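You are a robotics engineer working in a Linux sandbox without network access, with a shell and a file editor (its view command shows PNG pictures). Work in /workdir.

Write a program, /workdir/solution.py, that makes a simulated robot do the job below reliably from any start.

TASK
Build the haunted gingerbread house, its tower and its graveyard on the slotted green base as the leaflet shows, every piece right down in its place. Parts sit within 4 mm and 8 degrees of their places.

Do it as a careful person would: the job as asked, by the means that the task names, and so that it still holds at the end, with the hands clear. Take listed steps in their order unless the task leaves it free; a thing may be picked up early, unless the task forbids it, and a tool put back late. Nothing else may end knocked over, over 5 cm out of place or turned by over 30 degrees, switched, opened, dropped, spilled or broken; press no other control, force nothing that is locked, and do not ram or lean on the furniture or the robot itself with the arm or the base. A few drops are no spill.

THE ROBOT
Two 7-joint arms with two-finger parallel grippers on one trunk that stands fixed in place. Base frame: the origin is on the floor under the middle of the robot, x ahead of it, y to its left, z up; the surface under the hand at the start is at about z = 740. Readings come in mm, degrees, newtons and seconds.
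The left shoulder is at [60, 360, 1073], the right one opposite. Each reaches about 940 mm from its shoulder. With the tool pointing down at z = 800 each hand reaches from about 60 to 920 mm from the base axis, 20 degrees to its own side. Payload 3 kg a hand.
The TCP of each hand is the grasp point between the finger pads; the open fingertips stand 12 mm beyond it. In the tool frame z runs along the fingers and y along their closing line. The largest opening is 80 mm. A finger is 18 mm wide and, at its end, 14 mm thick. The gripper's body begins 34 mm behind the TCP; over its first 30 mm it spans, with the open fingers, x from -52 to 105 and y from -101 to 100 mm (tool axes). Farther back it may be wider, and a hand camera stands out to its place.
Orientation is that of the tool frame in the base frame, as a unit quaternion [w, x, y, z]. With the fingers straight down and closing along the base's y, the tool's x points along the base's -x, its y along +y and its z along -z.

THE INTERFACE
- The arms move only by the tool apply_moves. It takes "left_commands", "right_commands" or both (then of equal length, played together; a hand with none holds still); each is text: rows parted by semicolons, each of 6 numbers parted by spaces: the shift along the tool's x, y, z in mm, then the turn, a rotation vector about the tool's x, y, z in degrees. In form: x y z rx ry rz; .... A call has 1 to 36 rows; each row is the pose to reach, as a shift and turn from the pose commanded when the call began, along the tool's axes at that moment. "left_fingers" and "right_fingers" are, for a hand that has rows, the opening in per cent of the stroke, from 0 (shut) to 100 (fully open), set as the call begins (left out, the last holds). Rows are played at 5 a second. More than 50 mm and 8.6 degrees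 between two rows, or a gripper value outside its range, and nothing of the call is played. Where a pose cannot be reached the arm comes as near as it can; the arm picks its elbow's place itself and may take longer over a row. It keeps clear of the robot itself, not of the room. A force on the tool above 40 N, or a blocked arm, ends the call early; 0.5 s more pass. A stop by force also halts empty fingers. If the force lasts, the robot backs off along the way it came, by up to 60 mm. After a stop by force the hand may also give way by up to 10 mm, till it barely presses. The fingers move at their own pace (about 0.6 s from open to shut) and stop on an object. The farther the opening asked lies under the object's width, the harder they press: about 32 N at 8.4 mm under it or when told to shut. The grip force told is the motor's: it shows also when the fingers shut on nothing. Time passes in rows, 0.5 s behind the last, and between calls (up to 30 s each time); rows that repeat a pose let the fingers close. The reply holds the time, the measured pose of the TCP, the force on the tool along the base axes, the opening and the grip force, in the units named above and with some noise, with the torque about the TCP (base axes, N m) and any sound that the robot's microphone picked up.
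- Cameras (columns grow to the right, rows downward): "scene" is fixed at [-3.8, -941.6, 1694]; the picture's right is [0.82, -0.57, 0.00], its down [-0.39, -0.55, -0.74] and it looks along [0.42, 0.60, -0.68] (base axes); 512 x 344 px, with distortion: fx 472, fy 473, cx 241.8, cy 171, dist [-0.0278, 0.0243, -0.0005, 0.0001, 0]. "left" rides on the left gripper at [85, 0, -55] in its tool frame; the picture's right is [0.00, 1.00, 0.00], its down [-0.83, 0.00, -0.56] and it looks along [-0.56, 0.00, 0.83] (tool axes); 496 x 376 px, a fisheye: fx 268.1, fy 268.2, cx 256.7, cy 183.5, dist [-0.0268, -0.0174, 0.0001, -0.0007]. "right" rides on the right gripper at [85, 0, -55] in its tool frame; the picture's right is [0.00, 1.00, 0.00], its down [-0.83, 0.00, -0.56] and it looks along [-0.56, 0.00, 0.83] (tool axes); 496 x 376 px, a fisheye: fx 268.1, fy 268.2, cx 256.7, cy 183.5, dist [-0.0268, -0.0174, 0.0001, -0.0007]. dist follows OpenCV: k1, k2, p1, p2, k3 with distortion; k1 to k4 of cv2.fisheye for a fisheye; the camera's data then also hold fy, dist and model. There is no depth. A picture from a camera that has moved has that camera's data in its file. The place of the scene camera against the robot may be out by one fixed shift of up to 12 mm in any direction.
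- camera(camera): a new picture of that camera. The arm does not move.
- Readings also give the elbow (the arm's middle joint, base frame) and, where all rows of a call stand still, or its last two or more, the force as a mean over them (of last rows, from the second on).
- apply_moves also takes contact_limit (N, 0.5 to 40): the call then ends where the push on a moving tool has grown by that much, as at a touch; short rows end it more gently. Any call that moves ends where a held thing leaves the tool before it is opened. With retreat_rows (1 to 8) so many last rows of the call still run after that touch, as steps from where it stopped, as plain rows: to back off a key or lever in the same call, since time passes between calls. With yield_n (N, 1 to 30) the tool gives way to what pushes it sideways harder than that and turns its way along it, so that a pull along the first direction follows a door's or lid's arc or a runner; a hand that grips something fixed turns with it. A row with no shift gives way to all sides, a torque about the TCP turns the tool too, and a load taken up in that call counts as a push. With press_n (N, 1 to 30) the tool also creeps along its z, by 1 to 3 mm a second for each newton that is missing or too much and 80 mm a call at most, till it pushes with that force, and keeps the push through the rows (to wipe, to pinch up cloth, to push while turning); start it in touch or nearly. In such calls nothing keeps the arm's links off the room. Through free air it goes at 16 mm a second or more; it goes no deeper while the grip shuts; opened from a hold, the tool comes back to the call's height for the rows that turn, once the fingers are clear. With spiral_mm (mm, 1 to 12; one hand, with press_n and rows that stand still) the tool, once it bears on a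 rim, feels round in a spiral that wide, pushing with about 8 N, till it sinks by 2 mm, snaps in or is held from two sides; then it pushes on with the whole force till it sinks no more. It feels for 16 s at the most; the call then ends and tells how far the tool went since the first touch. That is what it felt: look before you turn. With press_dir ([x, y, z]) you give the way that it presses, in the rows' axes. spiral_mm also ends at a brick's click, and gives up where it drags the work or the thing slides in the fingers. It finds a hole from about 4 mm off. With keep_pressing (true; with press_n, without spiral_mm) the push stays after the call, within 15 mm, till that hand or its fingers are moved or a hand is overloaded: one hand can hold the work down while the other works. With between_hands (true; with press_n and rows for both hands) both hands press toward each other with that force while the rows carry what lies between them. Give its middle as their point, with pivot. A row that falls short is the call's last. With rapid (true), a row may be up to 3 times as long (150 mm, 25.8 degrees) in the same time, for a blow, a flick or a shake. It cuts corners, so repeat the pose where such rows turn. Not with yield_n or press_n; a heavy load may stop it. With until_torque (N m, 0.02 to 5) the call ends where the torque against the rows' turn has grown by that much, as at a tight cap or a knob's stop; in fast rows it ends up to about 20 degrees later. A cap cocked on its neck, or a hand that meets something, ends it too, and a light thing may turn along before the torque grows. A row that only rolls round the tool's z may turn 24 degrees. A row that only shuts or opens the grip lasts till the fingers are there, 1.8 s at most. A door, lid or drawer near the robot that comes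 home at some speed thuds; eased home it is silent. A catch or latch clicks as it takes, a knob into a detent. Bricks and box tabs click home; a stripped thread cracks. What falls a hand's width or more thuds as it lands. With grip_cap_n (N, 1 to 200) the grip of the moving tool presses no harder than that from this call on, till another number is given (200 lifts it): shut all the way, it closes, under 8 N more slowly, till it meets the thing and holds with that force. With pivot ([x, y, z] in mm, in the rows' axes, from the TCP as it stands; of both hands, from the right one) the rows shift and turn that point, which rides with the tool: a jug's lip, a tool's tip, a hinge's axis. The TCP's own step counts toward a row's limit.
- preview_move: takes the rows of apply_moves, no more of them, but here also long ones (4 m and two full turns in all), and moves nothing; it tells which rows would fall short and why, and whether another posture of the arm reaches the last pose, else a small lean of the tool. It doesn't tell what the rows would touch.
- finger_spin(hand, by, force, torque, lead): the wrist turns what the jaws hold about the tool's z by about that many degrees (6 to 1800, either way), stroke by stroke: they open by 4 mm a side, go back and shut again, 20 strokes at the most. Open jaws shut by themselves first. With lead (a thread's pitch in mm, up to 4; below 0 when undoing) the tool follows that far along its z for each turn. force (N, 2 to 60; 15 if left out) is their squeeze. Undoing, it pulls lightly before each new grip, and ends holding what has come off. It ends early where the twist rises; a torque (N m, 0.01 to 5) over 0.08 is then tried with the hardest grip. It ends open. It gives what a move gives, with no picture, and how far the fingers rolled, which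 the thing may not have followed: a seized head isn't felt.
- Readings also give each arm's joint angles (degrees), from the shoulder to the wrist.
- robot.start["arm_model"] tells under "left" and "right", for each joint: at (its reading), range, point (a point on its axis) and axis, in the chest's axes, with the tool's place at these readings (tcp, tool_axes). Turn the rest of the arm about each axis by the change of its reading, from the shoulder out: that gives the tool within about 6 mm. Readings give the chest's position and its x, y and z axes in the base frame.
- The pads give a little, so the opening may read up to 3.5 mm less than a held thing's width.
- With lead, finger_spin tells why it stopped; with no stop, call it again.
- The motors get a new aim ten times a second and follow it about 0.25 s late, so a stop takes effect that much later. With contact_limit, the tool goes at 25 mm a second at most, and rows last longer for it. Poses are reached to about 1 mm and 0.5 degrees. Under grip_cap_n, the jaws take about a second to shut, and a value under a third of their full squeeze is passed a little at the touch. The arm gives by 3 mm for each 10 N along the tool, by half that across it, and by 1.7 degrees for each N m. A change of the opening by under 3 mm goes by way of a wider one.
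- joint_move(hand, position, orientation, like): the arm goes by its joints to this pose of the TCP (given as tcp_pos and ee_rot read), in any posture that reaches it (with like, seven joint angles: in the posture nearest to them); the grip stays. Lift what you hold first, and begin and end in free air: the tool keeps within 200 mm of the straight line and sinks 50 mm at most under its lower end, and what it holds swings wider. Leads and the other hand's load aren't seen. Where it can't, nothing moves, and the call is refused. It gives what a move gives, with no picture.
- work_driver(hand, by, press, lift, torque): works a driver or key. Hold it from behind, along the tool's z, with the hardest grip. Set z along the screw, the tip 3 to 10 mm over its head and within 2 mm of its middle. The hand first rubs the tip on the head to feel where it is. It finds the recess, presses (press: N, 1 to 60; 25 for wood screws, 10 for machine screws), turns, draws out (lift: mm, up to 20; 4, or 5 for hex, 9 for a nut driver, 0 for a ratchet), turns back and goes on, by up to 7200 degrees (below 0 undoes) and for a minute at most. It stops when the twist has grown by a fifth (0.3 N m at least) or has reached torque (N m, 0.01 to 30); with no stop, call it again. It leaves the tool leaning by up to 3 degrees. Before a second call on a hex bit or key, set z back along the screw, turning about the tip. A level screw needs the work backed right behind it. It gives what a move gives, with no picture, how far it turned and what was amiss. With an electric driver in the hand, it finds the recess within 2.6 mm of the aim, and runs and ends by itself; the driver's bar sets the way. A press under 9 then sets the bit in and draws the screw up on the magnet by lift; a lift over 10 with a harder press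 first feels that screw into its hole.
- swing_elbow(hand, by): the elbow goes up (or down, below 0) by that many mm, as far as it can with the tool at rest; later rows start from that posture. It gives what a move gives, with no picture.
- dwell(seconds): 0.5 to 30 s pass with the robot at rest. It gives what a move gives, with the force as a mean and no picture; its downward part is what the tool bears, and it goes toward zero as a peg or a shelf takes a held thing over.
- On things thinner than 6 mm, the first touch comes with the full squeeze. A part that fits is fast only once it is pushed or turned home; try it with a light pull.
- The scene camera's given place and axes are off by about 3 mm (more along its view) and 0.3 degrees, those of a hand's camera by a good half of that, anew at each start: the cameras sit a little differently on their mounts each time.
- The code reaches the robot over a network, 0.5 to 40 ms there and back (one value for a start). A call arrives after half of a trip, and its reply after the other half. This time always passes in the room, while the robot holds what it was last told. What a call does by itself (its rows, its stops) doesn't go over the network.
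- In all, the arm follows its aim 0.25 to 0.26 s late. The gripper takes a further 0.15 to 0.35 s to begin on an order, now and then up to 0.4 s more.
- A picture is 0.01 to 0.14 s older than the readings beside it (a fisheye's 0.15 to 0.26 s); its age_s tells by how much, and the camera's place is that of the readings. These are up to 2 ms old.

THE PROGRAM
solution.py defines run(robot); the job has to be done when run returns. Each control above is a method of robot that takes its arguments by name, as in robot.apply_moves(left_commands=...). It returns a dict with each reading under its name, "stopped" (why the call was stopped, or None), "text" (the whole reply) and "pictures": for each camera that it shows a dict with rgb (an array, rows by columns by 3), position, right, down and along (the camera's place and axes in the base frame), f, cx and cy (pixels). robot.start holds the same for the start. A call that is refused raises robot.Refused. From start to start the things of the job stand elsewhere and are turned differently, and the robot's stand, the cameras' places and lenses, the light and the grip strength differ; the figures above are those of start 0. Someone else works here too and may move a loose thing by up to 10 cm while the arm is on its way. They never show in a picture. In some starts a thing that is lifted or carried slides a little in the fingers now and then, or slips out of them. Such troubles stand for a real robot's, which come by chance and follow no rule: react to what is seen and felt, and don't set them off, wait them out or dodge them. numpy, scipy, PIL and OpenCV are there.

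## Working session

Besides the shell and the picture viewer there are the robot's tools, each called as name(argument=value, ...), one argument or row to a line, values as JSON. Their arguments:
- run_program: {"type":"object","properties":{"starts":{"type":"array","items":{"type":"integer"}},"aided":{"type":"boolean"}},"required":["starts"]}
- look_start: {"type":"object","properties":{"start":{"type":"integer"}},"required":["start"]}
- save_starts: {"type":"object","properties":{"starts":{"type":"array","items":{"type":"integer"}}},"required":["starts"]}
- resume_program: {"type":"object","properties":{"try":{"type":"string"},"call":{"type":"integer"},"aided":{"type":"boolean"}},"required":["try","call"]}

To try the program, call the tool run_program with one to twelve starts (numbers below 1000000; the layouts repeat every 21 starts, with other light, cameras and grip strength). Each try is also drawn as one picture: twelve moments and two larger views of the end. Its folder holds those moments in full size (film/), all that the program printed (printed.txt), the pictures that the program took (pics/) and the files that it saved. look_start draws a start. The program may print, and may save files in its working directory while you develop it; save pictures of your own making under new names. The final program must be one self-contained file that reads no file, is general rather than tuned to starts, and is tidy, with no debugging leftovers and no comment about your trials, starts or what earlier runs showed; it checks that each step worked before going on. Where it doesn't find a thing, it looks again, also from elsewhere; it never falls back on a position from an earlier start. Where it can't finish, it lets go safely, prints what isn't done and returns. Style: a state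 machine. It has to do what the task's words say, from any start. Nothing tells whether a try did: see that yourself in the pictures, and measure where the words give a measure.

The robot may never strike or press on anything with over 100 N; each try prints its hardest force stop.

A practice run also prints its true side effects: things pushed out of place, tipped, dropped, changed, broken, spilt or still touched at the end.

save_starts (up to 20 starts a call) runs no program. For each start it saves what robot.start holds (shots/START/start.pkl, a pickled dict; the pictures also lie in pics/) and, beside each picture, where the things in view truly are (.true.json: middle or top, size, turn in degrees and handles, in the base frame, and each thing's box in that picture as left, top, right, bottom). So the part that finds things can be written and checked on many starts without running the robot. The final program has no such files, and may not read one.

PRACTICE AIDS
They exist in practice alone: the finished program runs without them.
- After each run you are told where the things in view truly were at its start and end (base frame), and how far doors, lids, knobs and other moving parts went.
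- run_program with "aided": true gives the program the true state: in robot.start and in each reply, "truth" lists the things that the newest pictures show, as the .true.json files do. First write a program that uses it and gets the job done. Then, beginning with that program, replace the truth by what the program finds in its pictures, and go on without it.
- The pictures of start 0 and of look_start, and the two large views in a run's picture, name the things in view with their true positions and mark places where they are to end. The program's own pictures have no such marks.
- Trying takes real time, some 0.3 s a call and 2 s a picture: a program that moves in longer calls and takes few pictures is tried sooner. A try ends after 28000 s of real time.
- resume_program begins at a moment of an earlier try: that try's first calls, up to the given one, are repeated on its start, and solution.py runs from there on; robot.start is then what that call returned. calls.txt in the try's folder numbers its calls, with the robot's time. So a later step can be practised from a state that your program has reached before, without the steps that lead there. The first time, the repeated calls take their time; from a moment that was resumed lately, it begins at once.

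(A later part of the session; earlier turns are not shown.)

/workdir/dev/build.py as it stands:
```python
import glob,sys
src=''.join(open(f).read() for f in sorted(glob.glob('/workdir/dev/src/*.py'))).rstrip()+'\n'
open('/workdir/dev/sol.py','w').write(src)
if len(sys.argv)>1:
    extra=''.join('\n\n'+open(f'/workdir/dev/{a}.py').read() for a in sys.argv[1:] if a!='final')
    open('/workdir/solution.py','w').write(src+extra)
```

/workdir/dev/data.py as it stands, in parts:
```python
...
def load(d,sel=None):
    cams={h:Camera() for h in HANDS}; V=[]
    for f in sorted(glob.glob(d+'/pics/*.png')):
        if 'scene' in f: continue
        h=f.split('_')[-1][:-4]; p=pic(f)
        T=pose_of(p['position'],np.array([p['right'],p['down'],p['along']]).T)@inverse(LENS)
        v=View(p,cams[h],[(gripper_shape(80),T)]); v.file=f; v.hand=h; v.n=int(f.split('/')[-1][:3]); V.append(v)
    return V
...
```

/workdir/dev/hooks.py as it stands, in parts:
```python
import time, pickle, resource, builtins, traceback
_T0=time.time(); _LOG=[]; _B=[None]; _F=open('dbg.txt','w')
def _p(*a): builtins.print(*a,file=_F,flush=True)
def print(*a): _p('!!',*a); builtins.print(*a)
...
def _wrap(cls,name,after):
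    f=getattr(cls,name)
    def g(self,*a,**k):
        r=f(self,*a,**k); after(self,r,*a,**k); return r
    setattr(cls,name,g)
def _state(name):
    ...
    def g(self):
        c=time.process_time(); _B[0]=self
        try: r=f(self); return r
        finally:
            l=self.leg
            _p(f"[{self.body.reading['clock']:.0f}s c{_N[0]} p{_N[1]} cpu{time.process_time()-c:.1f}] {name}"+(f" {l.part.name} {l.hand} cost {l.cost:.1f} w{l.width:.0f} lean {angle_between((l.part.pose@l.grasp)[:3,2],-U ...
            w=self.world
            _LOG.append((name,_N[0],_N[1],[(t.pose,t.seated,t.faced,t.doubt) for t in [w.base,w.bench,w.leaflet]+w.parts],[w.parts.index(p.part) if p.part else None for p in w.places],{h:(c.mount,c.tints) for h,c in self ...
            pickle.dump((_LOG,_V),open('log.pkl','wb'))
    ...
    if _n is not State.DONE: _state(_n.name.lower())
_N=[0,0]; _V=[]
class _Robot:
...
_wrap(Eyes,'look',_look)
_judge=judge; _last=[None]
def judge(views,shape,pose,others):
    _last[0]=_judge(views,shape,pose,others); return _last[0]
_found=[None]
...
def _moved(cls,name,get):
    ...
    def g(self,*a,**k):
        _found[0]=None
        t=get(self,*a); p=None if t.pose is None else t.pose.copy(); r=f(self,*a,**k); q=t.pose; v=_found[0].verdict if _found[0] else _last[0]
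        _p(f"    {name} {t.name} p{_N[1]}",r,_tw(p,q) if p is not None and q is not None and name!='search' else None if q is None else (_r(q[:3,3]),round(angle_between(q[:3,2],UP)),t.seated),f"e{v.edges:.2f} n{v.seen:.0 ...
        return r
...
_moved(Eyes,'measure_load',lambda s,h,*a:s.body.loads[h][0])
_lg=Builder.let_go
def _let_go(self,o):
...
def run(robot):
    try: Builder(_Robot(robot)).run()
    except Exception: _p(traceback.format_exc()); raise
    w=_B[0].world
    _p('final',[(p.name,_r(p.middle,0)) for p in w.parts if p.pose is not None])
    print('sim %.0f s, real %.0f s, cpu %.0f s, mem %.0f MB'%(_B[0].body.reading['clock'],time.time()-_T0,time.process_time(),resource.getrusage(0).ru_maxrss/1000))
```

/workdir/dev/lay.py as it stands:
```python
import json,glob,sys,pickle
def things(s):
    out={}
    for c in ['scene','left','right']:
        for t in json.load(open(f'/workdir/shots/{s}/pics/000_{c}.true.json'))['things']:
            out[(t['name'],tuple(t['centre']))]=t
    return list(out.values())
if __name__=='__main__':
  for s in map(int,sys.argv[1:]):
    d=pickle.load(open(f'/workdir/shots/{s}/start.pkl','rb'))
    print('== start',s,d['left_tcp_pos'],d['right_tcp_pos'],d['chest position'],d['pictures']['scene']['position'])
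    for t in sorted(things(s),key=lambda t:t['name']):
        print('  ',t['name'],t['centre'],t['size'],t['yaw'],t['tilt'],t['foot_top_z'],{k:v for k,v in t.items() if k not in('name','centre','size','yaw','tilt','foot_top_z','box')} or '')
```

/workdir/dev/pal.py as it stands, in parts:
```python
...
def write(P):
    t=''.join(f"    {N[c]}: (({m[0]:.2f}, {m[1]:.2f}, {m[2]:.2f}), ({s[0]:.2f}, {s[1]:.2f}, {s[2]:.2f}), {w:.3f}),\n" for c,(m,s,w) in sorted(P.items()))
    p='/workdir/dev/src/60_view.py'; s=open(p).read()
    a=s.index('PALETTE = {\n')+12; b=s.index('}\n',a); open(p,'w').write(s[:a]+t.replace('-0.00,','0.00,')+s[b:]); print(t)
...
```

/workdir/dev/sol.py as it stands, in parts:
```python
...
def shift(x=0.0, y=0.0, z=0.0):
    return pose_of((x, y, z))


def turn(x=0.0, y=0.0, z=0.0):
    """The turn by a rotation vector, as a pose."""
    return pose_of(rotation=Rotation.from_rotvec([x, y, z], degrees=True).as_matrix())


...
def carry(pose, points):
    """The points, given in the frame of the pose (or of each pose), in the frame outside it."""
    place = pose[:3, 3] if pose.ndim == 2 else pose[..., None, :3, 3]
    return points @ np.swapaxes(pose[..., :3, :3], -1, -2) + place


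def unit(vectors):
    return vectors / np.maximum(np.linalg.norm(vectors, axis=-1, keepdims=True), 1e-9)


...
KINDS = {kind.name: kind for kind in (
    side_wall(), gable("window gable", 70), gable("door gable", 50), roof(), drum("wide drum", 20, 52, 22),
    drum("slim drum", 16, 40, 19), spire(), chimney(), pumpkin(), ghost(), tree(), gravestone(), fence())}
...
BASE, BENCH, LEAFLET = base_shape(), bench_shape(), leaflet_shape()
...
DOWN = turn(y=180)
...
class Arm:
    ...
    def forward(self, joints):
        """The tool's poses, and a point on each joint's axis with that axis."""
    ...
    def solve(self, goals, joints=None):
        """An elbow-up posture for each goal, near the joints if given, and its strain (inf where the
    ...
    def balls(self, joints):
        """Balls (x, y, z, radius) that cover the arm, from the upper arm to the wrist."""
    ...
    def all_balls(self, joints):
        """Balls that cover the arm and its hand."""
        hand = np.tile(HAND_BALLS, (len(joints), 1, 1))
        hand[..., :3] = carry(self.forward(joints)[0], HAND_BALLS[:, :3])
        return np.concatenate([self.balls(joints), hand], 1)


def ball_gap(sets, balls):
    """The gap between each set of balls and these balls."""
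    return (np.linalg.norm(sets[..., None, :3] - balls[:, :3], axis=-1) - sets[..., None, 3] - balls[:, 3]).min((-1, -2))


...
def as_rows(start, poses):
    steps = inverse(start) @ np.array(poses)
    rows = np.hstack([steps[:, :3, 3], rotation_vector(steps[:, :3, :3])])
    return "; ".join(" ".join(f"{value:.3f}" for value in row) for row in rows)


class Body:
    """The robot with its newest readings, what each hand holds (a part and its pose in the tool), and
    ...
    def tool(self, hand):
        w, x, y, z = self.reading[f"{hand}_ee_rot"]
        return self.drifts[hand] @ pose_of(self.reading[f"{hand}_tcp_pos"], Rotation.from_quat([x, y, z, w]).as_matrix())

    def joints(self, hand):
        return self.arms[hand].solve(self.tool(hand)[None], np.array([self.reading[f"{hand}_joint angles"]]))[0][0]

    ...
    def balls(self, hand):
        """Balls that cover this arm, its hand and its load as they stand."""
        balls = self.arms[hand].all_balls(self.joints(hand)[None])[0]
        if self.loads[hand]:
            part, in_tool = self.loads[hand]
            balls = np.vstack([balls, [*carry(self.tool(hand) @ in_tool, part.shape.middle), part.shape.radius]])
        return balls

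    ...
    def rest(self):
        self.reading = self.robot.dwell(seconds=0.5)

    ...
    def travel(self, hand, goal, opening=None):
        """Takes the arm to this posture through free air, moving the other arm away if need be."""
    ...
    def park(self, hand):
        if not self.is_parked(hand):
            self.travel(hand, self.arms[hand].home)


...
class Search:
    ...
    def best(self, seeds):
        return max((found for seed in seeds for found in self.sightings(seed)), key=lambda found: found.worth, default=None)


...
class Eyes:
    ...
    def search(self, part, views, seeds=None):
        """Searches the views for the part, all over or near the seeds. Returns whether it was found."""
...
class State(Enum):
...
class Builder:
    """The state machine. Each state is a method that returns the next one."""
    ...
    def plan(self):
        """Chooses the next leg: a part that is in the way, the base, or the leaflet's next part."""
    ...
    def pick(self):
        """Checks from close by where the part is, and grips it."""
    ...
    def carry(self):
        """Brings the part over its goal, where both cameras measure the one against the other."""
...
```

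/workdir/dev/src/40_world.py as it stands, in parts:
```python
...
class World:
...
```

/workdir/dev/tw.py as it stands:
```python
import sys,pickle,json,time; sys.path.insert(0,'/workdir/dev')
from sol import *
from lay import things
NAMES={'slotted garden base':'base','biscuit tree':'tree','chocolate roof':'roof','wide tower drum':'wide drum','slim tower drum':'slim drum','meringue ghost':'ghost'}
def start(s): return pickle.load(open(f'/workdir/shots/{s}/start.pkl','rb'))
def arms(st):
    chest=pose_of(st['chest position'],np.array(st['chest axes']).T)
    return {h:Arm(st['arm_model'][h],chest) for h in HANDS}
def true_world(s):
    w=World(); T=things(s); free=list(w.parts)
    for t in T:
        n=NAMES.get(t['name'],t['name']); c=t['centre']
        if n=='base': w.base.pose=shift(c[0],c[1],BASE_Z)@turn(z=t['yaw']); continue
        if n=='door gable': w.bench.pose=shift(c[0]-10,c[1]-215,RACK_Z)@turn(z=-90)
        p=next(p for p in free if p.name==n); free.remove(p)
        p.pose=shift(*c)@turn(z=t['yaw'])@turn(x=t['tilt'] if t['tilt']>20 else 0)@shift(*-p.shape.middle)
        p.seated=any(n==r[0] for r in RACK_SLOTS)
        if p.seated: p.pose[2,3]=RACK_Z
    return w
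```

```bash
cd /workdir/runs; cut -c1-150 016_start67/dbg.txt | sed -n 150,230p; tail -12 016_start67/dbg.txt | cut -c1-200; sed -n 180,184p 016_start67/calls.txt | cut -c1-600
```

```text
[527s c278 p65 cpu2.1] carry
      stop: stopped in row 9 (right hand): the force on the tool changed by as muc F [0.2, 0.6, 0.7]  []
    release [-0.7, -0.3, 0.5, 0.1, -0.1, -0.2] F [0.2, 0.6, 0.7] gap 30.8 lean 1
[537s c286 p65 cpu0.0] insert
    follow_ground base p67 True [0.0, -0.2, 0.0, 0.0, -0.0, -0.0] e0.79 n1841  
    measure_seat slim drum p67 True [0.4, -0.5, -0.5, 0.2, 0.0, -1.3] e0.56 n416 w1.02 faced 45.1
[538s c289 p67 cpu0.5] check
[538s c289 p67 cpu1.1] plan spire right cost 0.4 w42 lean 15 -> slim drum spire step 6
    confirm spire p68 False [-0.0, 0.0, 0.0, 0.0, -0.0, 0.0] e0.58 n279 w0.40 
[543s c292 p68 cpu0.2] pick
    search spire p70 True ([740.8, -234.9, 775.7], 31, False) e0.75 n262 w0.80 
    search spire p71 True ([741.0, -234.8, 775.7], 31, False) e0.67 n462 w0.73 
[555s c301 p71 cpu3.5] find
[555s c301 p71 cpu1.1] plan spire right cost 0.4 w42 lean 17 -> slim drum spire step 6
    confirm spire p72 False [-0.0, 0.0, 0.0, 0.0, 0.0, 0.0] e0.45 n277 w0.30 
[559s c304 p72 cpu0.2] pick
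    search spire p74 True ([741.6, -234.9, 775.7], 31, False) e0.77 n259 w0.80 
    search spire p75 True ([741.6, -234.3, 775.7], 33, False) e0.65 n462 w0.70 
[575s c314 p75 cpu3.9] find
[575s c314 p75 cpu1.0] plan spire right cost 0.4 w42 lean 18 -> slim drum spire step 6
    confirm spire p76 False [0.0, -0.0, 0.0, -0.0, 0.0, -0.0] e0.63 n287 w0.44 
[579s c317 p76 cpu0.2] pick
    search spire p78 True ([741.5, -234.7, 775.7], 32, False) e0.78 n255 w0.83 
    search spire p79 True ([741.4, -234.6, 775.7], 32, False) e0.66 n461 w0.71 
[595s c326 p79 cpu3.6] find
[595s c326 p79 cpu1.1] plan spire right cost 0.4 w42 lean 17 -> slim drum spire step 6
    confirm spire p80 False [0.0, -0.0, -0.0, 0.0, 0.0, 0.0] e0.61 n281 w0.42 
[599s c329 p80 cpu0.2] pick
    search spire p82 True ([741.5, -234.9, 775.7], 32, False) e0.78 n259 w0.83 
    search spire p83 True ([741.1, -236.1, 776.8], 24, False) e0.54 n454 w0.60 
    search spire p84 True ([741.3, -234.7, 775.7], 31, False) e0.68 n719 w0.83 
    search spire p85 True ([741.5, -234.3, 775.7], 32, False) e0.61 n957 w0.82 
[634s c345 p85 cpu7.0] find
[634s c345 p85 cpu1.0] plan spire right cost 0.3 w42 lean 17 -> slim drum spire step 6
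    confirm spire p86 True [-0.2, -2.0, 3.6, 1.1, -0.4, -2.1] e0.62 n280 w0.45 
[646s c352 p86 cpu0.2] pick
[648s c353 p86 cpu0.0] lift
    follow_ground base p88 True [0.1, 0.2, 0.0, -0.0, 0.0, -0.0] e0.89 n1666  
    confirm slim drum p88 True [0.9, 0.5, -0.1, -0.1, 0.1, -0.0] e0.45 n223 w0.61 faced 13.5
    measure_load spire p88 True [0.5, -1.1, -1.3, -3.7, 0.0, 0.1] e0.82 n405  
[660s c358 p88 cpu1.6] carry
      stop: stopped in row 4 (right hand): the force on the tool changed by as muc F [0.8, -0.1, -0.1]  []
      stop: stopped in row 1 (right hand): it sank and bears again, or is held fro F [-0.5, 0.3, 0.9] spiral [[0.3, 3.4, -9.2]]
    release [-2.3, -2.3, 1.7, -0.2, 0.0, -0.0] F [-0.5, 0.3, 0.9] gap 39.8 lean 12
[674s c367 p88 cpu0.0] insert
    follow_ground base p90 True [0.1, 0.1, 0.0, -0.0, 0.0, -0.0] e0.88 n1491  
    measure_seat spire p90 True [0.8, 1.0, -1.6, -1.2, 0.0, 0.0] e0.79 n394 w1.08 
[675s c370 p90 cpu0.4] check
[675s c370 p90 cpu0.8] plan chimney right cost 0.1 w22 lean 10 -> roof chimney step 6
    confirm chimney p91 True [-2.1, -1.0, -0.3, 0.0, 0.0, 0.1] e0.98 n266 w1.12 
[688s c379 p91 cpu0.3] pick
[690s c380 p91 cpu0.0] lift
    follow_ground base p93 True [0.2, -0.1, 0.0, -0.0, -0.0, 0.1] e0.80 n1285  
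    confirm roof p93 True [-0.4, -0.2, 0.1, 0.1, 0.1, 0.0] e0.74 n776 w0.85 
    measure_load chimney p93 True [0.3, -0.1, -0.0, 1.0, 0.6, 0.5] e0.86 n329  
[709s c387 p93 cpu1.8] carry
      stop: stopped in row 9 (right hand): the force on the tool changed by as muc F [0.0, -0.3, -0.1]  []
    release [0.6, 0.6, 0.7, 0.0, 0.1, -0.2] F [0.0, -0.3, -0.1] gap 21.1 lean 11
[719s c395 p93 cpu0.0] insert
    follow_ground base p95 True [-0.0, -0.0, 0.0, 0.0, -0.0, 0.0] e0.80 n1486  
    measure_seat chimney p95 True [-0.1, -0.3, -0.2, 0.1, 0.0, -0.5] e0.74 n315 w0.96 
[720s c398 p95 cpu0.5] check
[720s c398 p95 cpu1.1] plan
    find_ground base p105 True [0.4, 0.1, -0.0, -0.0, 0.0, 0.0] e0.83 n8366 w1.14 
    find_ground bench p105 True [-0.2, 0.5, 0.0, 0.0, -0.0, -0.1] e0.91 n6712 w1.21 
    find_ground leaflet p105 True [0.2, 0.5, -0.0, 0.0, 0.0, 0.1] e0.67 n2260 w0.76 
    confirm pumpkin p105 True [-0.3, -0.4, -0.0, 0.0, -0.0, 0.0] e0.83 n296 w1.04 faced 1.7
    confirm tree p105 True [0.4, 0.0, -0.3, 0.1, 0.0, -0.2] e0.86 n922 w1.07 
    confirm fence p105 True [-0.2, -0.0, -0.0, -0.1, 0.1, -0.3] e0.70 n585 w0.80 
    confirm fence p105 True [-0.3, 0.1, 0.1, 0.3, 0.0, -0.0] e0.81 n1211 w1.07 
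    confirm gravestone p105 True [-0.1, -0.2, -0.1, 0.1, -0.0, -0.4] e0.83 n365 w0.92 
    confirm gravestone p105 True [-0.1, -0.3, -0.1, -0.0, -0.0, 0.0] e0.82 n279 w0.88 
    confirm gravestone p105 True [-0.3, -0.3, -0.0, -0.1, -0.0, 0.4] e0.80 n254 w0.88 
    confirm ghost p105 True [-0.1, 0.2, 0.1, 0.0, 0.0, -1.5] e0.69 n716 w0.97 faced 1.6
[788s c432 p105 cpu14.2] survey
[788s c432 p105 cpu0.8] plan
    find_ground base p114 True [-0.0, 0.1, 0.0, -0.0, 0.0, 0.0] e0.87 n7090 w1.18 
    find_ground bench p114 True [0.3, 0.1, 0.0, 0.0, -0.0, -0.0] e0.95 n7443 w1.26 
    find_ground leaflet p114 True [-0.6, -1.9, -0.0, 0.0, -0.0, 0.1] e0.66 n2017 w0.73 
    confirm pumpkin p114 True [0.2, 0.5, -0.0, 0.0, 0.0, 0.0] e0.81 n279 w1.01 faced 1.4
    confirm tree p114 True [-0.2, -0.1, -0.1, -0.3, 0.1, 0.0] e0.87 n646 w1.06 
[910s c493 p124 cpu0.7] plan
[910s c493 p124 cpu0.0] finish
!! not done: step 7, pumpkin
!! not done: step 7, ghost
!! not done: step 7, tree
!! not done: step 8, gravestone
!! not done: step 8, gravestone
!! not done: step 8, gravestone
!! not done: step 9, fence
!! not done: step 9, fence
final [('side wall', [760.0, 25.0, 792.0]), ('side wall', [761.0, -59.0, 792.0]), ('window gable', [796.0, -18.0, 815.0]), ('door gable', [726.0, -17.0, 815.0]), ('roof', [761.0, -18.0, 858.0]), ('wid
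!! sim 910 s, real 1190 s, cpu 178 s, mem 359 MB
180 354.4 s camera
181 354.5 s camera
182 356.7 s apply_moves
183 357.7 s dwell
184 366.0 s apply_moves
```

```bash
cd /workdir/dev; export OMP_NUM_THREADS=1; cat rt.py; cat >> hooks.py <<'EOF'
import io, zlib
_FIXED={**{('k',n):k for n,k in KINDS.items()},**{('s',n):k.shape for n,k in KINDS.items()},('b',0):BASE,('b',1):BENCH,('b',2):LEAFLET}
_IDS={id(v):k for k,v in _FIXED.items()}
class _Pk(pickle.Pickler):
    def persistent_id(s,o): return 'robot' if isinstance(o,_Robot) else _IDS.get(id(o))
def _plain(o):
    "objects as (class name, dict), keeping identity"
    return o
def _snap(b,state):
    r=b.body.reading; b.body.reading={k:v for k,v in r.items() if k not in('pictures','arm_model')}
    f=io.BytesIO()
    class P(_Pk):
        def reducer_override(s,o):
            if type(o).__name__ in _CLASSES and type(o) is globals()[type(o).__name__]: return (_new,(type(o).__name__,),o.__dict__)
            return NotImplemented
        def persistent_id(s,o): return 'new' if o is _new else _Pk.persistent_id(s,o)
    P(f).dump((b,state.name,list(_N))); b.body.reading=r
    with open('snaps.pkl','ab') as g: pickle.dump((_N[0],state.name,zlib.compress(f.getvalue())),g)
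_CLASSES=('Builder','World','Body','Eyes','Camera','Arm','Thing','Place','Leg','Aim')
def _new(n): return object.__new__(globals()[n])
def _load(folder,call,robot=None,state=None):
    g=open(f'/workdir/runs/{folder}/snaps.pkl','rb')
    while True:
        c,s,z=pickle.load(g)
        if c==call and state in (None,s): break
    class U(pickle.Unpickler):
        def persistent_load(s,k): return robot if k=='robot' else _new if k=='new' else _FIXED[tuple(k)]
    return U(io.BytesIO(zlib.decompress(z))).load()
EOF
python - <<'EOF'
s=open('/workdir/dev/hooks.py').read()
s=s.replace('''def _plain(o):
    "objects as (class name, dict), keeping identity"
    return o
''','')
s=s.replace("        try: r=f(self); return r\n","        try:\n            r=f(self); _snap(self,r)\n            if _STOP and _STOP(self,name,r): return State.DONE\n            return r\n")
s=s.replace("_N=[0,0]; _V=[]","_N=[0,0]; _V=[]; _RESUME=None; _STOP=None")
s=s.replace('''    try: Builder(_Robot(robot)).run()
''','''    try:
        if _RESUME:
            b,st,n=_load(_RESUME[0],_RESUME[1],_Robot(robot),*_RESUME[2:]); _N[0]=n[0]; b.body.reading=robot.start
            def first(): del b.survey; return State[st]
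            b.survey=first; b.run()
        else: Builder(_Robot(robot)).run()
''')
s=s.replace('''            snd=[''','''            if n=='apply_moves': _LAST[0]=k,r['text']
            snd=[''')
s=s.replace("_B=[None];","_B=[None]; _LAST=[None];")
s=s.replace('''_lg=Builder''','''def _short(self,r,hand,poses,*a,**k):
    if r=='the arm fell short': _p('      SHORT',_LAST[0][0],'\\n',_LAST[0][1])
_wrap(Body,'play',_short)
_lg=Builder''')
s=s.replace("_last[0]=_judge(views,shape,pose,others); return _last[0]","v=_judge(views,shape,pose,others)\n    if _last[0] is None or _last[1] or v.edges>_last[0].edges: _last[0]=v\n    return v").replace("_last=[None]","_last=[None,True]")
s=s.replace("        _found[0]=None\n","        _found[0]=None; _last[:]=None,name!='measure_load'\n")
open('/workdir/dev/hooks.py','w').write(s)
EOF
cat > exp1.py <<'EOF'
def run(robot):
    L,V=pickle.load(open('/workdir/runs/016_start67/log.pkl','rb'))
    l=[x for x in L if x[1]==181][-1]
    st=pickle.load(open('/workdir/shots/4/start.pkl','rb'))
    R=_Robot(robot); R.start={**st,**robot.start}
    b=Builder(R); w=b.world
    for t,x in zip([w.base,w.bench,w.leaflet]+w.parts,l[3]): t.pose,t.seated,t.faced,t.doubt=x
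    for pl,i in zip(w.places,l[4]): pl.part=None if i is None else w.parts[i]
    builtins.print(robot.start['text'])
    b.plan()
    try: b.pick()
    except Setback as e: builtins.print(e,_LAST[0][0],_LAST[0][1])
EOF
python build.py hooks exp1
```

```text
from rp import *
def body_at(R,p,w,s):
    class Rb: pass
    rb=Rb(); rb.start=dict(start(s%21)); b=Body(rb,w)
    for h,(g,T) in zip(HANDS,R.V[p-1][1]):
        q=Rotation.from_matrix(T[:3,:3]).as_quat(); b.reading[h+'_ee_rot']=[q[3],*q[:3]]; b.reading[h+'_tcp_pos']=T[:3,3]; b.reading[h+'_finger_gap']=g
        b.reading[h+'_joint angles']=b.arms[h].solve(T[None])[0][0]
    return b
if __name__=='__main__':
    R=Run(70); w=R.world(40); b=body_at(R,40,w,70); leg=best_leg(w,b.arms,w.open_places()[0]); h=leg.hand
    hover=leg.part.pose@leg.grasp@shift(z=-APPROACH); goal=b.arms[h].solve(hover[None],leg.joints[None])[0][0]
    P=[]; b.play=lambda hand,poses,o=None: P.extend(poses); b.travel(h,goal,leg.opening)
    T=b.terrain(); print(leg.opening,b.gap(h),b.joints(h).round(),goal.round())
    for i,t in enumerate(P): print(i+1,t[:3,3].round(),'lean %.0f'%angle_between(t[:3,2],-UP),'yaw %.0f'%yaw_of(t),[T.finger_room(t[None],g)[0].round() for g in (80,50,25)],T.room(carry(t,PALM_SKIN)).round())
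```

resume_program(
  try="016_start67",
  call=179,
)

```text
start 67: the program ran to its end; ended at 357 s after 1 calls; force stops 0; side effects: none; picture: runs/017_start67/film.png
truly, at the start (base frame, mm): slotted garden base middle [730.0, -42.0, 760.0], turned -90.0 degrees; door gable middle [740.0, 173.0, 813.0], turned -90.0 degrees; window gable middle [830.0, 173.0, 813.0], turned -90.0 degrees; side wall middle [685.0, 173.0, 789.0], turned -90.0 degrees; side wall middle [740.0, 278.0, 789.0], turned -90.0 degrees; biscuit tree middle [830.0, 278.0, 805.0], turned -90.0 degrees; fence middle [630.0, 173.0, 775.0], turned -90.0 degrees; fence middle [685.0, 278.0, 775.0], turned -90.0 degrees; gravestone middle [618.0, -237.0, 778.0], turned -90.0 degrees; gravestone middle [618.0, -295.0, 778.0], turned -90.0 degrees; gravestone middle [618.0, -353.0, 778.0], turned -90.0 degrees; chocolate roof middle [900.0, -339.0, 783.0], turned 28.0 degrees; chimney middle [692.0, -428.0, 769.0], turned -126.0 degrees; wide tower drum middle [583.0, -161.0, 783.0], turned 174.0 degrees; slim tower drum middle [570.0, -324.0, 777.0], turned -92.0 degrees; spire middle [884.0, -98.0, 781.0], turned -24.0 degrees
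truly, at the end (base frame, mm): slotted garden base middle [730.0, -42.0, 760.0], turned -90.0 degrees; door gable middle [725.0, -16.0, 817.0], turned -90.0 degrees; window gable middle [795.0, -17.0, 817.0], turned -90.0 degrees; side wall middle [760.0, -58.0, 793.0], turned 0.0 degrees; side wall middle [760.0, 25.0, 793.0], turned 0.0 degrees; biscuit tree middle [830.0, 278.0, 805.0], turned -90.0 degrees; fence middle [630.0, 173.0, 775.0], turned -90.0 degrees; fence middle [685.0, 278.0, 775.0], turned -90.0 degrees; gravestone middle [618.0, -237.0, 778.0], turned -90.0 degrees; gravestone middle [618.0, -295.0, 778.0], turned -90.0 degrees; gravestone middle [618.0, -353.0, 778.0], turned -90.0 degrees; chocolate roof middle [900.0, -339.0, 783.0], turned 28.0 degrees; chimney middle [692.0, -428.0, 769.0], turned -126.0 degrees; wide tower drum middle [583.0, -161.0, 783.0], turned 174.0 degrees; slim tower drum middle [570.0, -324.0, 777.0], turned -92.0 degrees; spire middle [735.0, -243.0, 792.0], turned 175.0 degrees
clock: 354.4
left_tcp_pos: [724.9, -16.1, 898.1]
left_ee_rot: [-0.001, 0.706, 0.708, 0.003]
left_contact_force: [0.2, -0.3, 0.8]
left_mean force: [0.25, 0.06, -0.17]
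left_torque: [0.01, 0.04, -0.05]
left_finger_gap: 16.4
left_gripper_force: 0.0
left_joint angles: [17.5, 52.5, 19.1, 66.2, -17.2, 63.9, -52.8]
left_elbow: [337.5, 244.9, 1203.3]
right_tcp_pos: [582.6, -141.7, 1002.6]
right_ee_rot: [0.069, 0.026, 0.958, 0.276]
right_contact_force: [0.3, -0.8, -0.6]
right_mean force: [-0.25, 0.0, 0.02]
right_torque: [0.03, 0.0, -0.01]
right_finger_gap: 79.9
right_gripper_force: 0.1
right_joint angles: [29.4, 2.7, -10.9, 131.0, 49.5, 37.1, -16.3]
right_elbow: [149.2, -329.5, 1387.0]
chest position: [0.0, -0.1, 1072.9]
chest axes: [[1.0, 0.0, 0.0], [0.0, 1.0, 0.0], [0.0, 0.0, 1.0]]
the right arm was stopped on its way: the arm fell short {'right_commands': '-35.309 -8.645 5.029 2.572 -1.181 -4.080; -69.419 -19.657 10.989 5.028 -2.107 -8.050; -102.232 -33.171 17.643 7.347 -2.831 -11.890; -133.630 -49.300 24.711 9.518 -3.408 -15.583; -163.480 -68.137 31.883 11.546 -3.888 -19.109; -191.634 -89.752 38.831 13.443 -4.319 -22.450; -217.924 -114.203 45.219 15.234 -4.742 -25.587; -242.161 -141.534 50.723 16.951 -5.189 -28.500; -261.137 -167.275 54.501 18.393 -5.608 -30.805; -278.286 -195.168 57.227 19.837 -6.068 -32.921; -293.427 -225.214 58.745 21.311 -6.570 -34.834; -302.304 -246.437 59.022 22.325 -6.925 -35.992', 'right_fingers': 50.0} clock: 356.6
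left_tcp_pos: [724.8, -16.3, 898.0]
left_ee_rot: [-0.001, 0.706, 0.708, 0.003]
left_contact_force: [0.7, 0.9, -0.1]
left_torque: [0.01, -0.02, 0.04]
left_finger_gap: 16.4
left_gripper_force: 0.1
left_joint angles: [17.5, 52.5, 19.1, 66.2, -17.2, 63.9, -52.8]
left_elbow: [336.5, 243.3, 1204.3]
right_tcp_pos: [589.9, -143.1, 1001.4]
right_ee_rot: [0.073, 0.02, 0.96, 0.269]
right_contact_force: [0.2, 0.0, 0.8]
right_torque: [-0.02, -0.02, 0.03]
right_finger_gap: 39.9
right_gripper_force: 0.0
right_joint angles: [29.2, 3.8, -11.0, 129.8, 48.4, 37.1, -16.4]
right_elbow: [157.9, -322.8, 1380.5]
right hand out of reach, approached as far as the arm can: row 1 (row 1: the arm would meet the other arm; short by 29.0 mm and 4.0 degrees)
right joints allow a turn about the tool's z of: [0.0, -150.0]
chest position: [0.0, -0.1, 1072.9]
chest axes: [[1.0, 0.0, 0.0], [0.0, 1.0, 0.0], [0.0, 0.0, 1.0]]
```

```bash
cd /workdir/dev; export OMP_NUM_THREADS=1; cat > exp2.py <<'EOF'
def run(robot):
    import re
    w=World(); b=Body(robot,w); rng=np.random.default_rng(1); log=[]
    L,R=b.arms['left'],b.arms['right']
    b.park('right')
    for k,(p,yaw,lean) in enumerate([((700,0,950),90,0),((600,-60,950),0,0),((650,60,960),-60,25),((520,-20,950),140,-20),((760,-60,960),30,30)]):
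        q,st=L.solve((shift(*p)@turn(x=-lean*.7,y=-abs(lean)*.7)@turn(z=yaw)@DOWN)[None])
        if not np.isfinite(st[0]): print('skip'); continue
        b.travel('left',q[0]); b.rest(); ql=np.array(b.reading['left_joint angles']); lb=b.balls('left'); n=0
        for _ in range(3000):
            T=shift(*(np.array(p)+rng.uniform((-250,-200,-60),(150,50,250))))@turn(*rng.normal(0,22,2),0)@turn(z=rng.uniform(-180,180))@DOWN
            d=unit(np.array([rng.normal(0,.7),-1,rng.normal(0,.4)]))
            P=np.array([shift(*(d*s))@T for s in np.linspace(200,0,34)])
            Q,st=R.solve(P)
            if not np.isfinite(st).all() or np.abs(np.diff(Q,axis=0)).max()>8 or abs(Q[0,6]-b.joints('right')[6])>120: continue
            g=ball_gap(R.all_balls(Q),lb)
            if g[0]<90 or g[-1]>-25: continue
            r=robot.preview_move(right_commands=as_rows(b.tool('right'),[shift(y=-80)@P[0]]+list(P)))
            if n<2 and k==0: builtins.print(r['text'][-700:], [x for x in r if x not in b.reading])
            log.append((ql,b.tool('left'),P,Q,r['text'])); n+=1
            if n==40: break
    pickle.dump(log,open('probe.pkl','wb'))
EOF
python build.py hooks exp2
```

```text
(no output)
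```

run_program(
  starts=[0],
  aided=true,
)

```text
start 0: the program ran to its end; ended at 78 s after 171 calls; force stops 0; side effects: none; picture: runs/018_start0/film.png
truly, at the start (base frame, mm): slotted garden base middle [630.0, -92.0, 760.0], turned -90.0 degrees; door gable middle [640.0, 123.0, 813.0], turned -90.0 degrees; window gable middle [730.0, 123.0, 813.0], turned -90.0 degrees; side wall middle [585.0, 123.0, 789.0], turned -90.0 degrees; side wall middle [640.0, 228.0, 789.0], turned -90.0 degrees; biscuit tree middle [730.0, 228.0, 805.0], turned -90.0 degrees; fence middle [530.0, 123.0, 775.0], turned -90.0 degrees; fence middle [585.0, 228.0, 775.0], turned -90.0 degrees; gravestone middle [518.0, -287.0, 778.0], turned -90.0 degrees; gravestone middle [518.0, -345.0, 778.0], turned -90.0 degrees; gravestone middle [518.0, -403.0, 778.0], turned -90.0 degrees; chocolate roof middle [752.0, -343.0, 788.0], turned -58.0 degrees; chimney middle [602.0, -516.0, 757.0], turned -123.0 degrees; wide tower drum middle [474.0, -88.0, 783.0], turned -145.0 degrees; slim tower drum middle [526.0, -528.0, 756.0], turned -1.0 degrees; spire middle [499.0, -231.0, 781.0], turned 82.0 degrees
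truly, at the end (base frame, mm): slotted garden base middle [630.0, -92.0, 760.0], turned -90.0 degrees; door gable middle [640.0, 123.0, 813.0], turned -90.0 degrees; window gable middle [730.0, 123.0, 813.0], turned -90.0 degrees; side wall middle [585.0, 123.0, 789.0], turned -90.0 degrees; side wall middle [640.0, 228.0, 789.0], turned -90.0 degrees; biscuit tree middle [730.0, 228.0, 805.0], turned -90.0 degrees; fence middle [530.0, 123.0, 775.0], turned -90.0 degrees; fence middle [585.0, 228.0, 775.0], turned -90.0 degrees; gravestone middle [518.0, -287.0, 778.0], turned -90.0 degrees; gravestone middle [518.0, -345.0, 778.0], turned -90.0 degrees; gravestone middle [518.0, -403.0, 778.0], turned -90.0 degrees; chocolate roof middle [752.0, -343.0, 788.0], turned -58.0 degrees; chimney middle [602.0, -516.0, 757.0], turned -123.0 degrees; wide tower drum middle [474.0, -88.0, 783.0], turned -145.0 degrees; slim tower drum middle [526.0, -528.0, 756.0], turned -1.0 degrees; spire middle [499.0, -231.0, 781.0], turned 82.0 degrees
skip
```

```bash
cd /workdir/dev; python -c "
import pickle
L=pickle.load(open('/workdir/runs/018_start0/probe.pkl','rb')); print(len(L))
for l in L[:4]: print(l[4][:900],'\n')
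"
```

```text
160
right hand would fall short: row 22, 23, 24, 25, 26, 27, 28, 29, 30, 31, 32, 33, 34, 35 (row 22: the arm would meet the other arm; short by 5.0 mm and 0.0 degrees; no clear posture reaches the last pose from here) 

every row is in reach 

right hand would fall short: row 31, 32, 33, 34, 35 (row 31: the arm would meet the other arm; short by 7.0 mm and 0.0 degrees; no clear posture reaches the last pose from here; it does with the tool turned by [23.0, -7.0, -17.0] degrees about the base axes) 

every row is in reach 
```

```bash
cd /workdir/dev; export OMP_NUM_THREADS=1; cat > probe.py <<'EOF'
from tw import *
import re
L=pickle.load(open('/workdir/runs/018_start0/probe.pkl','rb')); A=arms(start(0))
hit=[];free=[]
for ql,Tl,P,Q,t in L:
    m=re.search(r'\(row (\d+): ([^;]*);',t)
    if m and 'other arm' in m[2]:
        i=int(m[1])-2
        if i>0: hit.append((ql,Q[i]))
        else: print('first',t[-150:])
    elif m: print(m[0])
    else: free.append((ql,Q[-1]))
def gaps(S): return np.array([ball_gap(A['right'].all_balls(b[None]),A['left'].all_balls(a[None])[0])[0] for a,b in S])
if __name__=='__main__':
    print(len(hit),len(free)); print(np.sort(gaps(hit)).round()); print(np.sort(gaps(free)).round())
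    for a,b in hit:
        x,y=A['right'].all_balls(b[None])[0],A['left'].all_balls(a[None])[0]
        D=np.linalg.norm(x[:,None,:3]-y[:,:3],axis=2)-x[:,None,3]-y[:,3]
        if D.min()>15: print(np.unravel_index(D.argmin(),D.shape),D.min().round(),end='; ')
EOF
python probe.py
```

```text
(row 14: joint 2, 7 at its end (1 is at the shoulder);
121 38
[-59. -51. -48. -47. -46. -46. -45. -44. -44. -36. -36. -36. -32. -31.
 -30. -29. -29. -28. -28. -26. -26. -26. -25. -24. -24. -24. -23. -23.
 -23. -22. -22. -22. -21. -20. -20. -20. -20. -19. -19. -19. -19. -19.
 -18. -17. -17. -16. -16. -16. -16. -16. -15. -15. -14. -14. -14. -14.
 -13. -13. -12. -12. -12. -11. -11. -10. -10.  -8.  -8.  -7.  -7.  -6.
  -5.  -4.  -2.  -2.   2.   3.   4.   5.   6.   6.   7.   7.   8.  10.
  11.  14.  15.  15.  17.  19.  21.  23.  24.  25.  28.  28.  28.  29.
  30.  30.  34.  35.  36.  36.  37.  38.  38.  38.  39.  40.  41.  42.
  42.  43.  45.  46.  46.  47.  51.  54.  56.]
[-72. -60. -53. -49. -47. -46. -41. -40. -40. -39. -39. -38. -38. -37.
 -37. -36. -35. -35. -33. -33. -32. -32. -32. -31. -31. -30. -30. -29.
 -29. -28. -28. -28. -28. -27. -27. -26. -26. -25.]
(np.int64(8), np.int64(2)) 51.0; (np.int64(11), np.int64(2)) 56.0; (np.int64(11), np.int64(17)) 30.0; (np.int64(11), np.int64(2)) 29.0; (np.int64(8), np.int64(6)) 15.0; (np.int64(11), np.int64(2)) 30.0; (np.int64(12), np.int64(2)) 28.0; (np.int64(3), np.int64(6)) 46.0; (np.int64(8), np.int64(2)) 47.0; (np.int64(8), np.int64(2)) 42.0; (np.int64(3), np.int64(3)) 43.0; (np.int64(11), np.int64(6)) 38.0; (np.int64(3), np.int64(2)) 45.0; (np.int64(11), np.int64(8)) 40.0; (np.int64(17), np.int64(3)) 35.0; (np.int64(8), np.int64(11)) 23.0; (np.int64(12), np.int64(3)) 24.0; (np.int64(15), np.int64(6)) 15.0; (np.int64(3), np.int64(6)) 36.0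; (np.int64(11), np.int64(2)) 41.0; (np.int64(15), np.int64(2)) 37.0; (np.int64(3), np.int64(3)) 17.0; (np.int64(15), np.int64(17)) 25.0; (np.int64(11), np.int64(2)) 39.0; (np.int64(11), np.int64(17)) 38.0; (np.int64(11), np.int64(17)) 19.0; (np.int64(8), np.int64(2)) 28.0; (np.int64(11), np.int64(2)) 42.0; (np.int64(8), np.int64(17)) 28.0; (np.int64(11), np.int64(17)) 36.0; (np.int64(16), np.int64(2)) 46.0; (np.int64(11), np.int64(2)) 34.0; (np.int64(16), np.int64(17)) 21.0; (np.int64(8), np.int64(14)) 38.0; (np.int64(11), np.int64(2)) 54.0; 
```

```bash
cd /workdir/dev; export OMP_NUM_THREADS=1; cat > probe2.py <<'EOF'
from probe import *
from scipy.optimize import least_squares
def fr(h,q):
    T,P,X=A[h].forward(q); return T,P,X
S=hit+free; nh=len(hit)
FL=fr('left',np.array([a for a,b in S])); FR=fr('right',np.array([b for a,b in S]))
def balls(F,p):
    T,P,X=F; elbow,wrist=P[:,3],P[:,4]; out=[]
    def add(c,r): out.append(np.column_stack([c,np.full(len(c),r)]))
    for y in (-1,0,1): add(carry(T,np.array([[0,y*p[1],p[0]]]))[:,0],p[2])
    add(carry(T,np.array([[0,0,p[3]]]))[:,0],p[4])
    head=T[:,:3,3]-207*T[:,:3,2]
    add(head,p[5]); add(wrist,p[6])
    for s in (.2,.4,.6,.8): add(elbow+s*(wrist-elbow),p[7])
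    add(carry(T,np.array([[p[8],0,-63]]))[:,0],p[9])
    add(carry(T,np.array([[0,0,p[10]]]))[:,0],p[11])
    return np.stack(out,1)
def g(p):
    a,b=balls(FL,p),balls(FR,p)
    return (np.linalg.norm(a[:,:,None,:3]-b[:,None,:,:3],axis=-1)-a[:,:,None,3]-b[:,None,:,3]).min((1,2))
def res(p):
    x=g(p); return np.r_[x[:nh],np.minimum(x[nh:],0)]
rng=np.random.default_rng(0); best=[]
for k in range(30):
    p0=np.array([-70,40,70,-140,60,70,90,80,60,30,-10,30.])+rng.normal(0,15,12)
    r=least_squares(res,p0,loss='soft_l1',f_scale=4); best.append((r.cost,r.x))
for c,x in sorted(best,key=lambda t:t[0])[:4]: print(round(c),x.round(),np.percentile(g(x)[:nh],[0,5,25,50,75,95,100]).round(),g(x)[nh:].min().round())
EOF
python probe2.py
```

```text
(row 14: joint 2, 7 at its end (1 is at the shoulder);
5120 [-100. -106.   17. -184.   40.   49.   56.  128.   98.   25.   14.   33.] [-48. -24.  -8.   2.   9.  26.  42.] -78.0
5168 [-102.  107.   19. -122. -196.   49.   64.  127.  100.   27.   15.   32.] [-48. -23.  -9.   1.   9.  25.  42.] -77.0
5248 [ -92.  149.  -15. -202.   54.   45.  101.  121.   52.   43.  -53.   53.] [-39. -22.  -6.   1.  12.  27.  46.] -74.0
5263 [  -90.   155.   -18.  -198.    56. -3587.    99.   120.   234.   -21.
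   -51.    57.] [-39. -24.  -7.   1.  10.  26.  43.] -74.0
```

```bash
cd /workdir/dev; export OMP_NUM_THREADS=1; cat > probe3.py <<'EOF'
from probe import *
from scipy.optimize import differential_evolution
def D(S):
    x=A['right'].all_balls(np.array([b for a,b in S])); y=A['left'].all_balls(np.array([a for a,b in S]))
    return np.linalg.norm(x[:,:,None,:3]-y[:,None,:,:3],axis=3)-x[:,:,None,3]-y[:,None,:,3]
H,F=D(hit),D(free)
print([ (tuple(map(int,np.unravel_index(d.argmin(),d.shape))),round(d.min())) for d in F])
print([ (tuple(map(int,np.unravel_index(d.argmin(),d.shape))),round(d.min())) for d in H if d.min()<-25])
def g(M,v): return (M-v[:,None]-v).min((1,2))
for a,h in ((30,30),(45,15),(50,10),(55,5),(60,0),(40,20)):
    v=np.r_[[a]*7,[h]*11]; v[17]=a; print(a,h,np.percentile(g(H,v),[0,25,50,75,95,100]).round())
EOF
python probe3.py
```

```text
(row 14: joint 2, 7 at its end (1 is at the shoulder);
[((8, 8), -27), ((17, 8), -30), ((13, 8), -28), ((14, 8), -35), ((11, 8), -33), ((11, 8), -40), ((11, 8), -38), ((14, 8), -53), ((8, 8), -35), ((11, 8), -60), ((11, 8), -32), ((11, 8), -72), ((11, 8), -37), ((11, 9), -49), ((13, 12), -28), ((16, 8), -29), ((11, 10), -41), ((11, 15), -40), ((11, 15), -31), ((10, 8), -29), ((11, 7), -39), ((10, 8), -46), ((11, 13), -33), ((11, 17), -38), ((11, 11), -47), ((15, 11), -30), ((11, 14), -36), ((14, 17), -32), ((11, 11), -39), ((11, 8), -37), ((11, 8), -25), ((13, 17), -28), ((11, 14), -26), ((12, 17), -26), ((16, 8), -27), ((8, 17), -32), ((8, 8), -28), ((8, 8), -31)]
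[((9, 17), -36), ((10, 8), -26), ((13, 8), -45), ((12, 3), -26), ((11, 14), -46), ((8, 3), -28), ((11, 16), -29), ((11, 8), -48), ((14, 16), -26), ((11, 9), -44), ((13, 9), -59), ((14, 16), -36), ((7, 8), -31), ((11, 12), -30), ((7, 3), -29), ((11, 3), -32), ((7, 14), -47), ((14, 16), -25), ((11, 8), -51), ((15, 14), -44), ((13, 17), -28), ((13, 17), -36), ((3, 17), -46)]
30 30 [-119.  -82.  -72.  -39.  -15.   -4.]
45 15 [-136.  -80.  -68.  -46.  -18.   -4.]
50 10 [-146.  -82.  -69.  -51.  -18.   -4.]
55 5 [-156.  -84.  -74.  -51.  -19.   -6.]
60 0 [-166.  -90.  -76.  -52.  -21.   -9.]
40 20 [-126.  -81.  -67.  -41.  -18.   -2.]
```

```bash
cd /workdir/dev; export OMP_NUM_THREADS=1; cat > probe4.py <<'EOF'
from probe import *
from scipy.optimize import differential_evolution
S=hit+free; nh=len(hit)
def pts(h,q):
    T,P,X=A[h].forward(q); e,w=P[:,3],P[:,4]
    return np.stack([e+s*(w-e) for s in (0,.3,.55,.8,1)]+list(carry(T,np.array([(0,0,-207),(0,0,-150),(0,0,-100),(0,0,-55),(0,0,0),(0,-75,-70),(0,75,-70),(90,0,-63),(45,-45,-128),(-45,45,-128),(45,45,-128)],float)).swapaxes(0,1)),1)
x,y=pts('right',np.array([b for a,b in S])),pts('left',np.array([a for a,b in S]))
D=np.linalg.norm(x[:,:,None]-y[:,None],axis=3)
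def g(v): return (D-v[:,None]-v).min((1,2))
def c(v):
    a=g(v); return np.abs(a[:nh]).mean()+np.maximum(0,-a[nh:]).sum()/nh
r=differential_evolution(c,[(0,130)]*x.shape[1],seed=0,maxiter=300,popsize=12,tol=1e-3)
print(r.fun,r.x.round(),np.percentile(g(r.x)[:nh],[0,5,25,50,75,95,100]).round(),g(r.x)[nh:].min())
for k in range(5):
    m=np.array([np.allclose(a,S[0][0]) for a,b in S])
ql=np.array([a for a,b in hit]); u,i=np.unique(ql,axis=0,return_inverse=True)
for k in range(len(u)): print(u[k],np.sort(gaps([h for h,j in zip(hit,i.ravel()) if j==k])).round())
EOF
python probe4.py
```

```text
(row 14: joint 2, 7 at its end (1 is at the shoulder);
14.973037125303428 [ 63.  32. 107. 122. 102.  50.  42.  11.   0.  28.  11.  30.  13.  10.
  15.   2.] [-38. -21.  -6.   1.  13.  30.  45.] -72.03733119342485
[  0.6  21.3  26.1 118.8  -0.7  19.  -36. ] [-59. -44. -36. -31. -30. -26. -24. -23. -23. -22. -20. -17. -16. -15.
 -14. -12. -10.  -7.   3.   6.   7.   8.  38.  40.  42.  43.  45.  47.]
[   5.2   22.5   42.   113.9  -42.2   57.4 -148.6] [-47. -32. -29. -25. -22. -21. -20. -20. -19. -18. -16. -15. -14. -13.
 -12. -12. -10.  -8.  -8.  -7.  -5.  -2.   5.   6.   7.  10.  14.  15.
  23.  24.  35.  36.  41.]
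[27.  43.1  4.5 81.3 10.2 27.2 51.4] [-51. -46. -44. -36. -28. -24. -24. -23. -20. -19. -16. -14. -13.  -2.
  11.  17.  19.  21.  25.  28.  28.  34.  36.  37.  38.  38.  39.  42.
  46.  54.]
[29.4 30.8 10.1 93.5 -6.3 56.1 41.8] [-48. -46. -45. -36. -29. -28. -26. -26. -22. -19. -19. -19. -17. -16.
 -16. -14. -11. -11.  -6.  -4.   2.   4.  15.  28.  29.  30.  30.  46.
  51.  56.]
```

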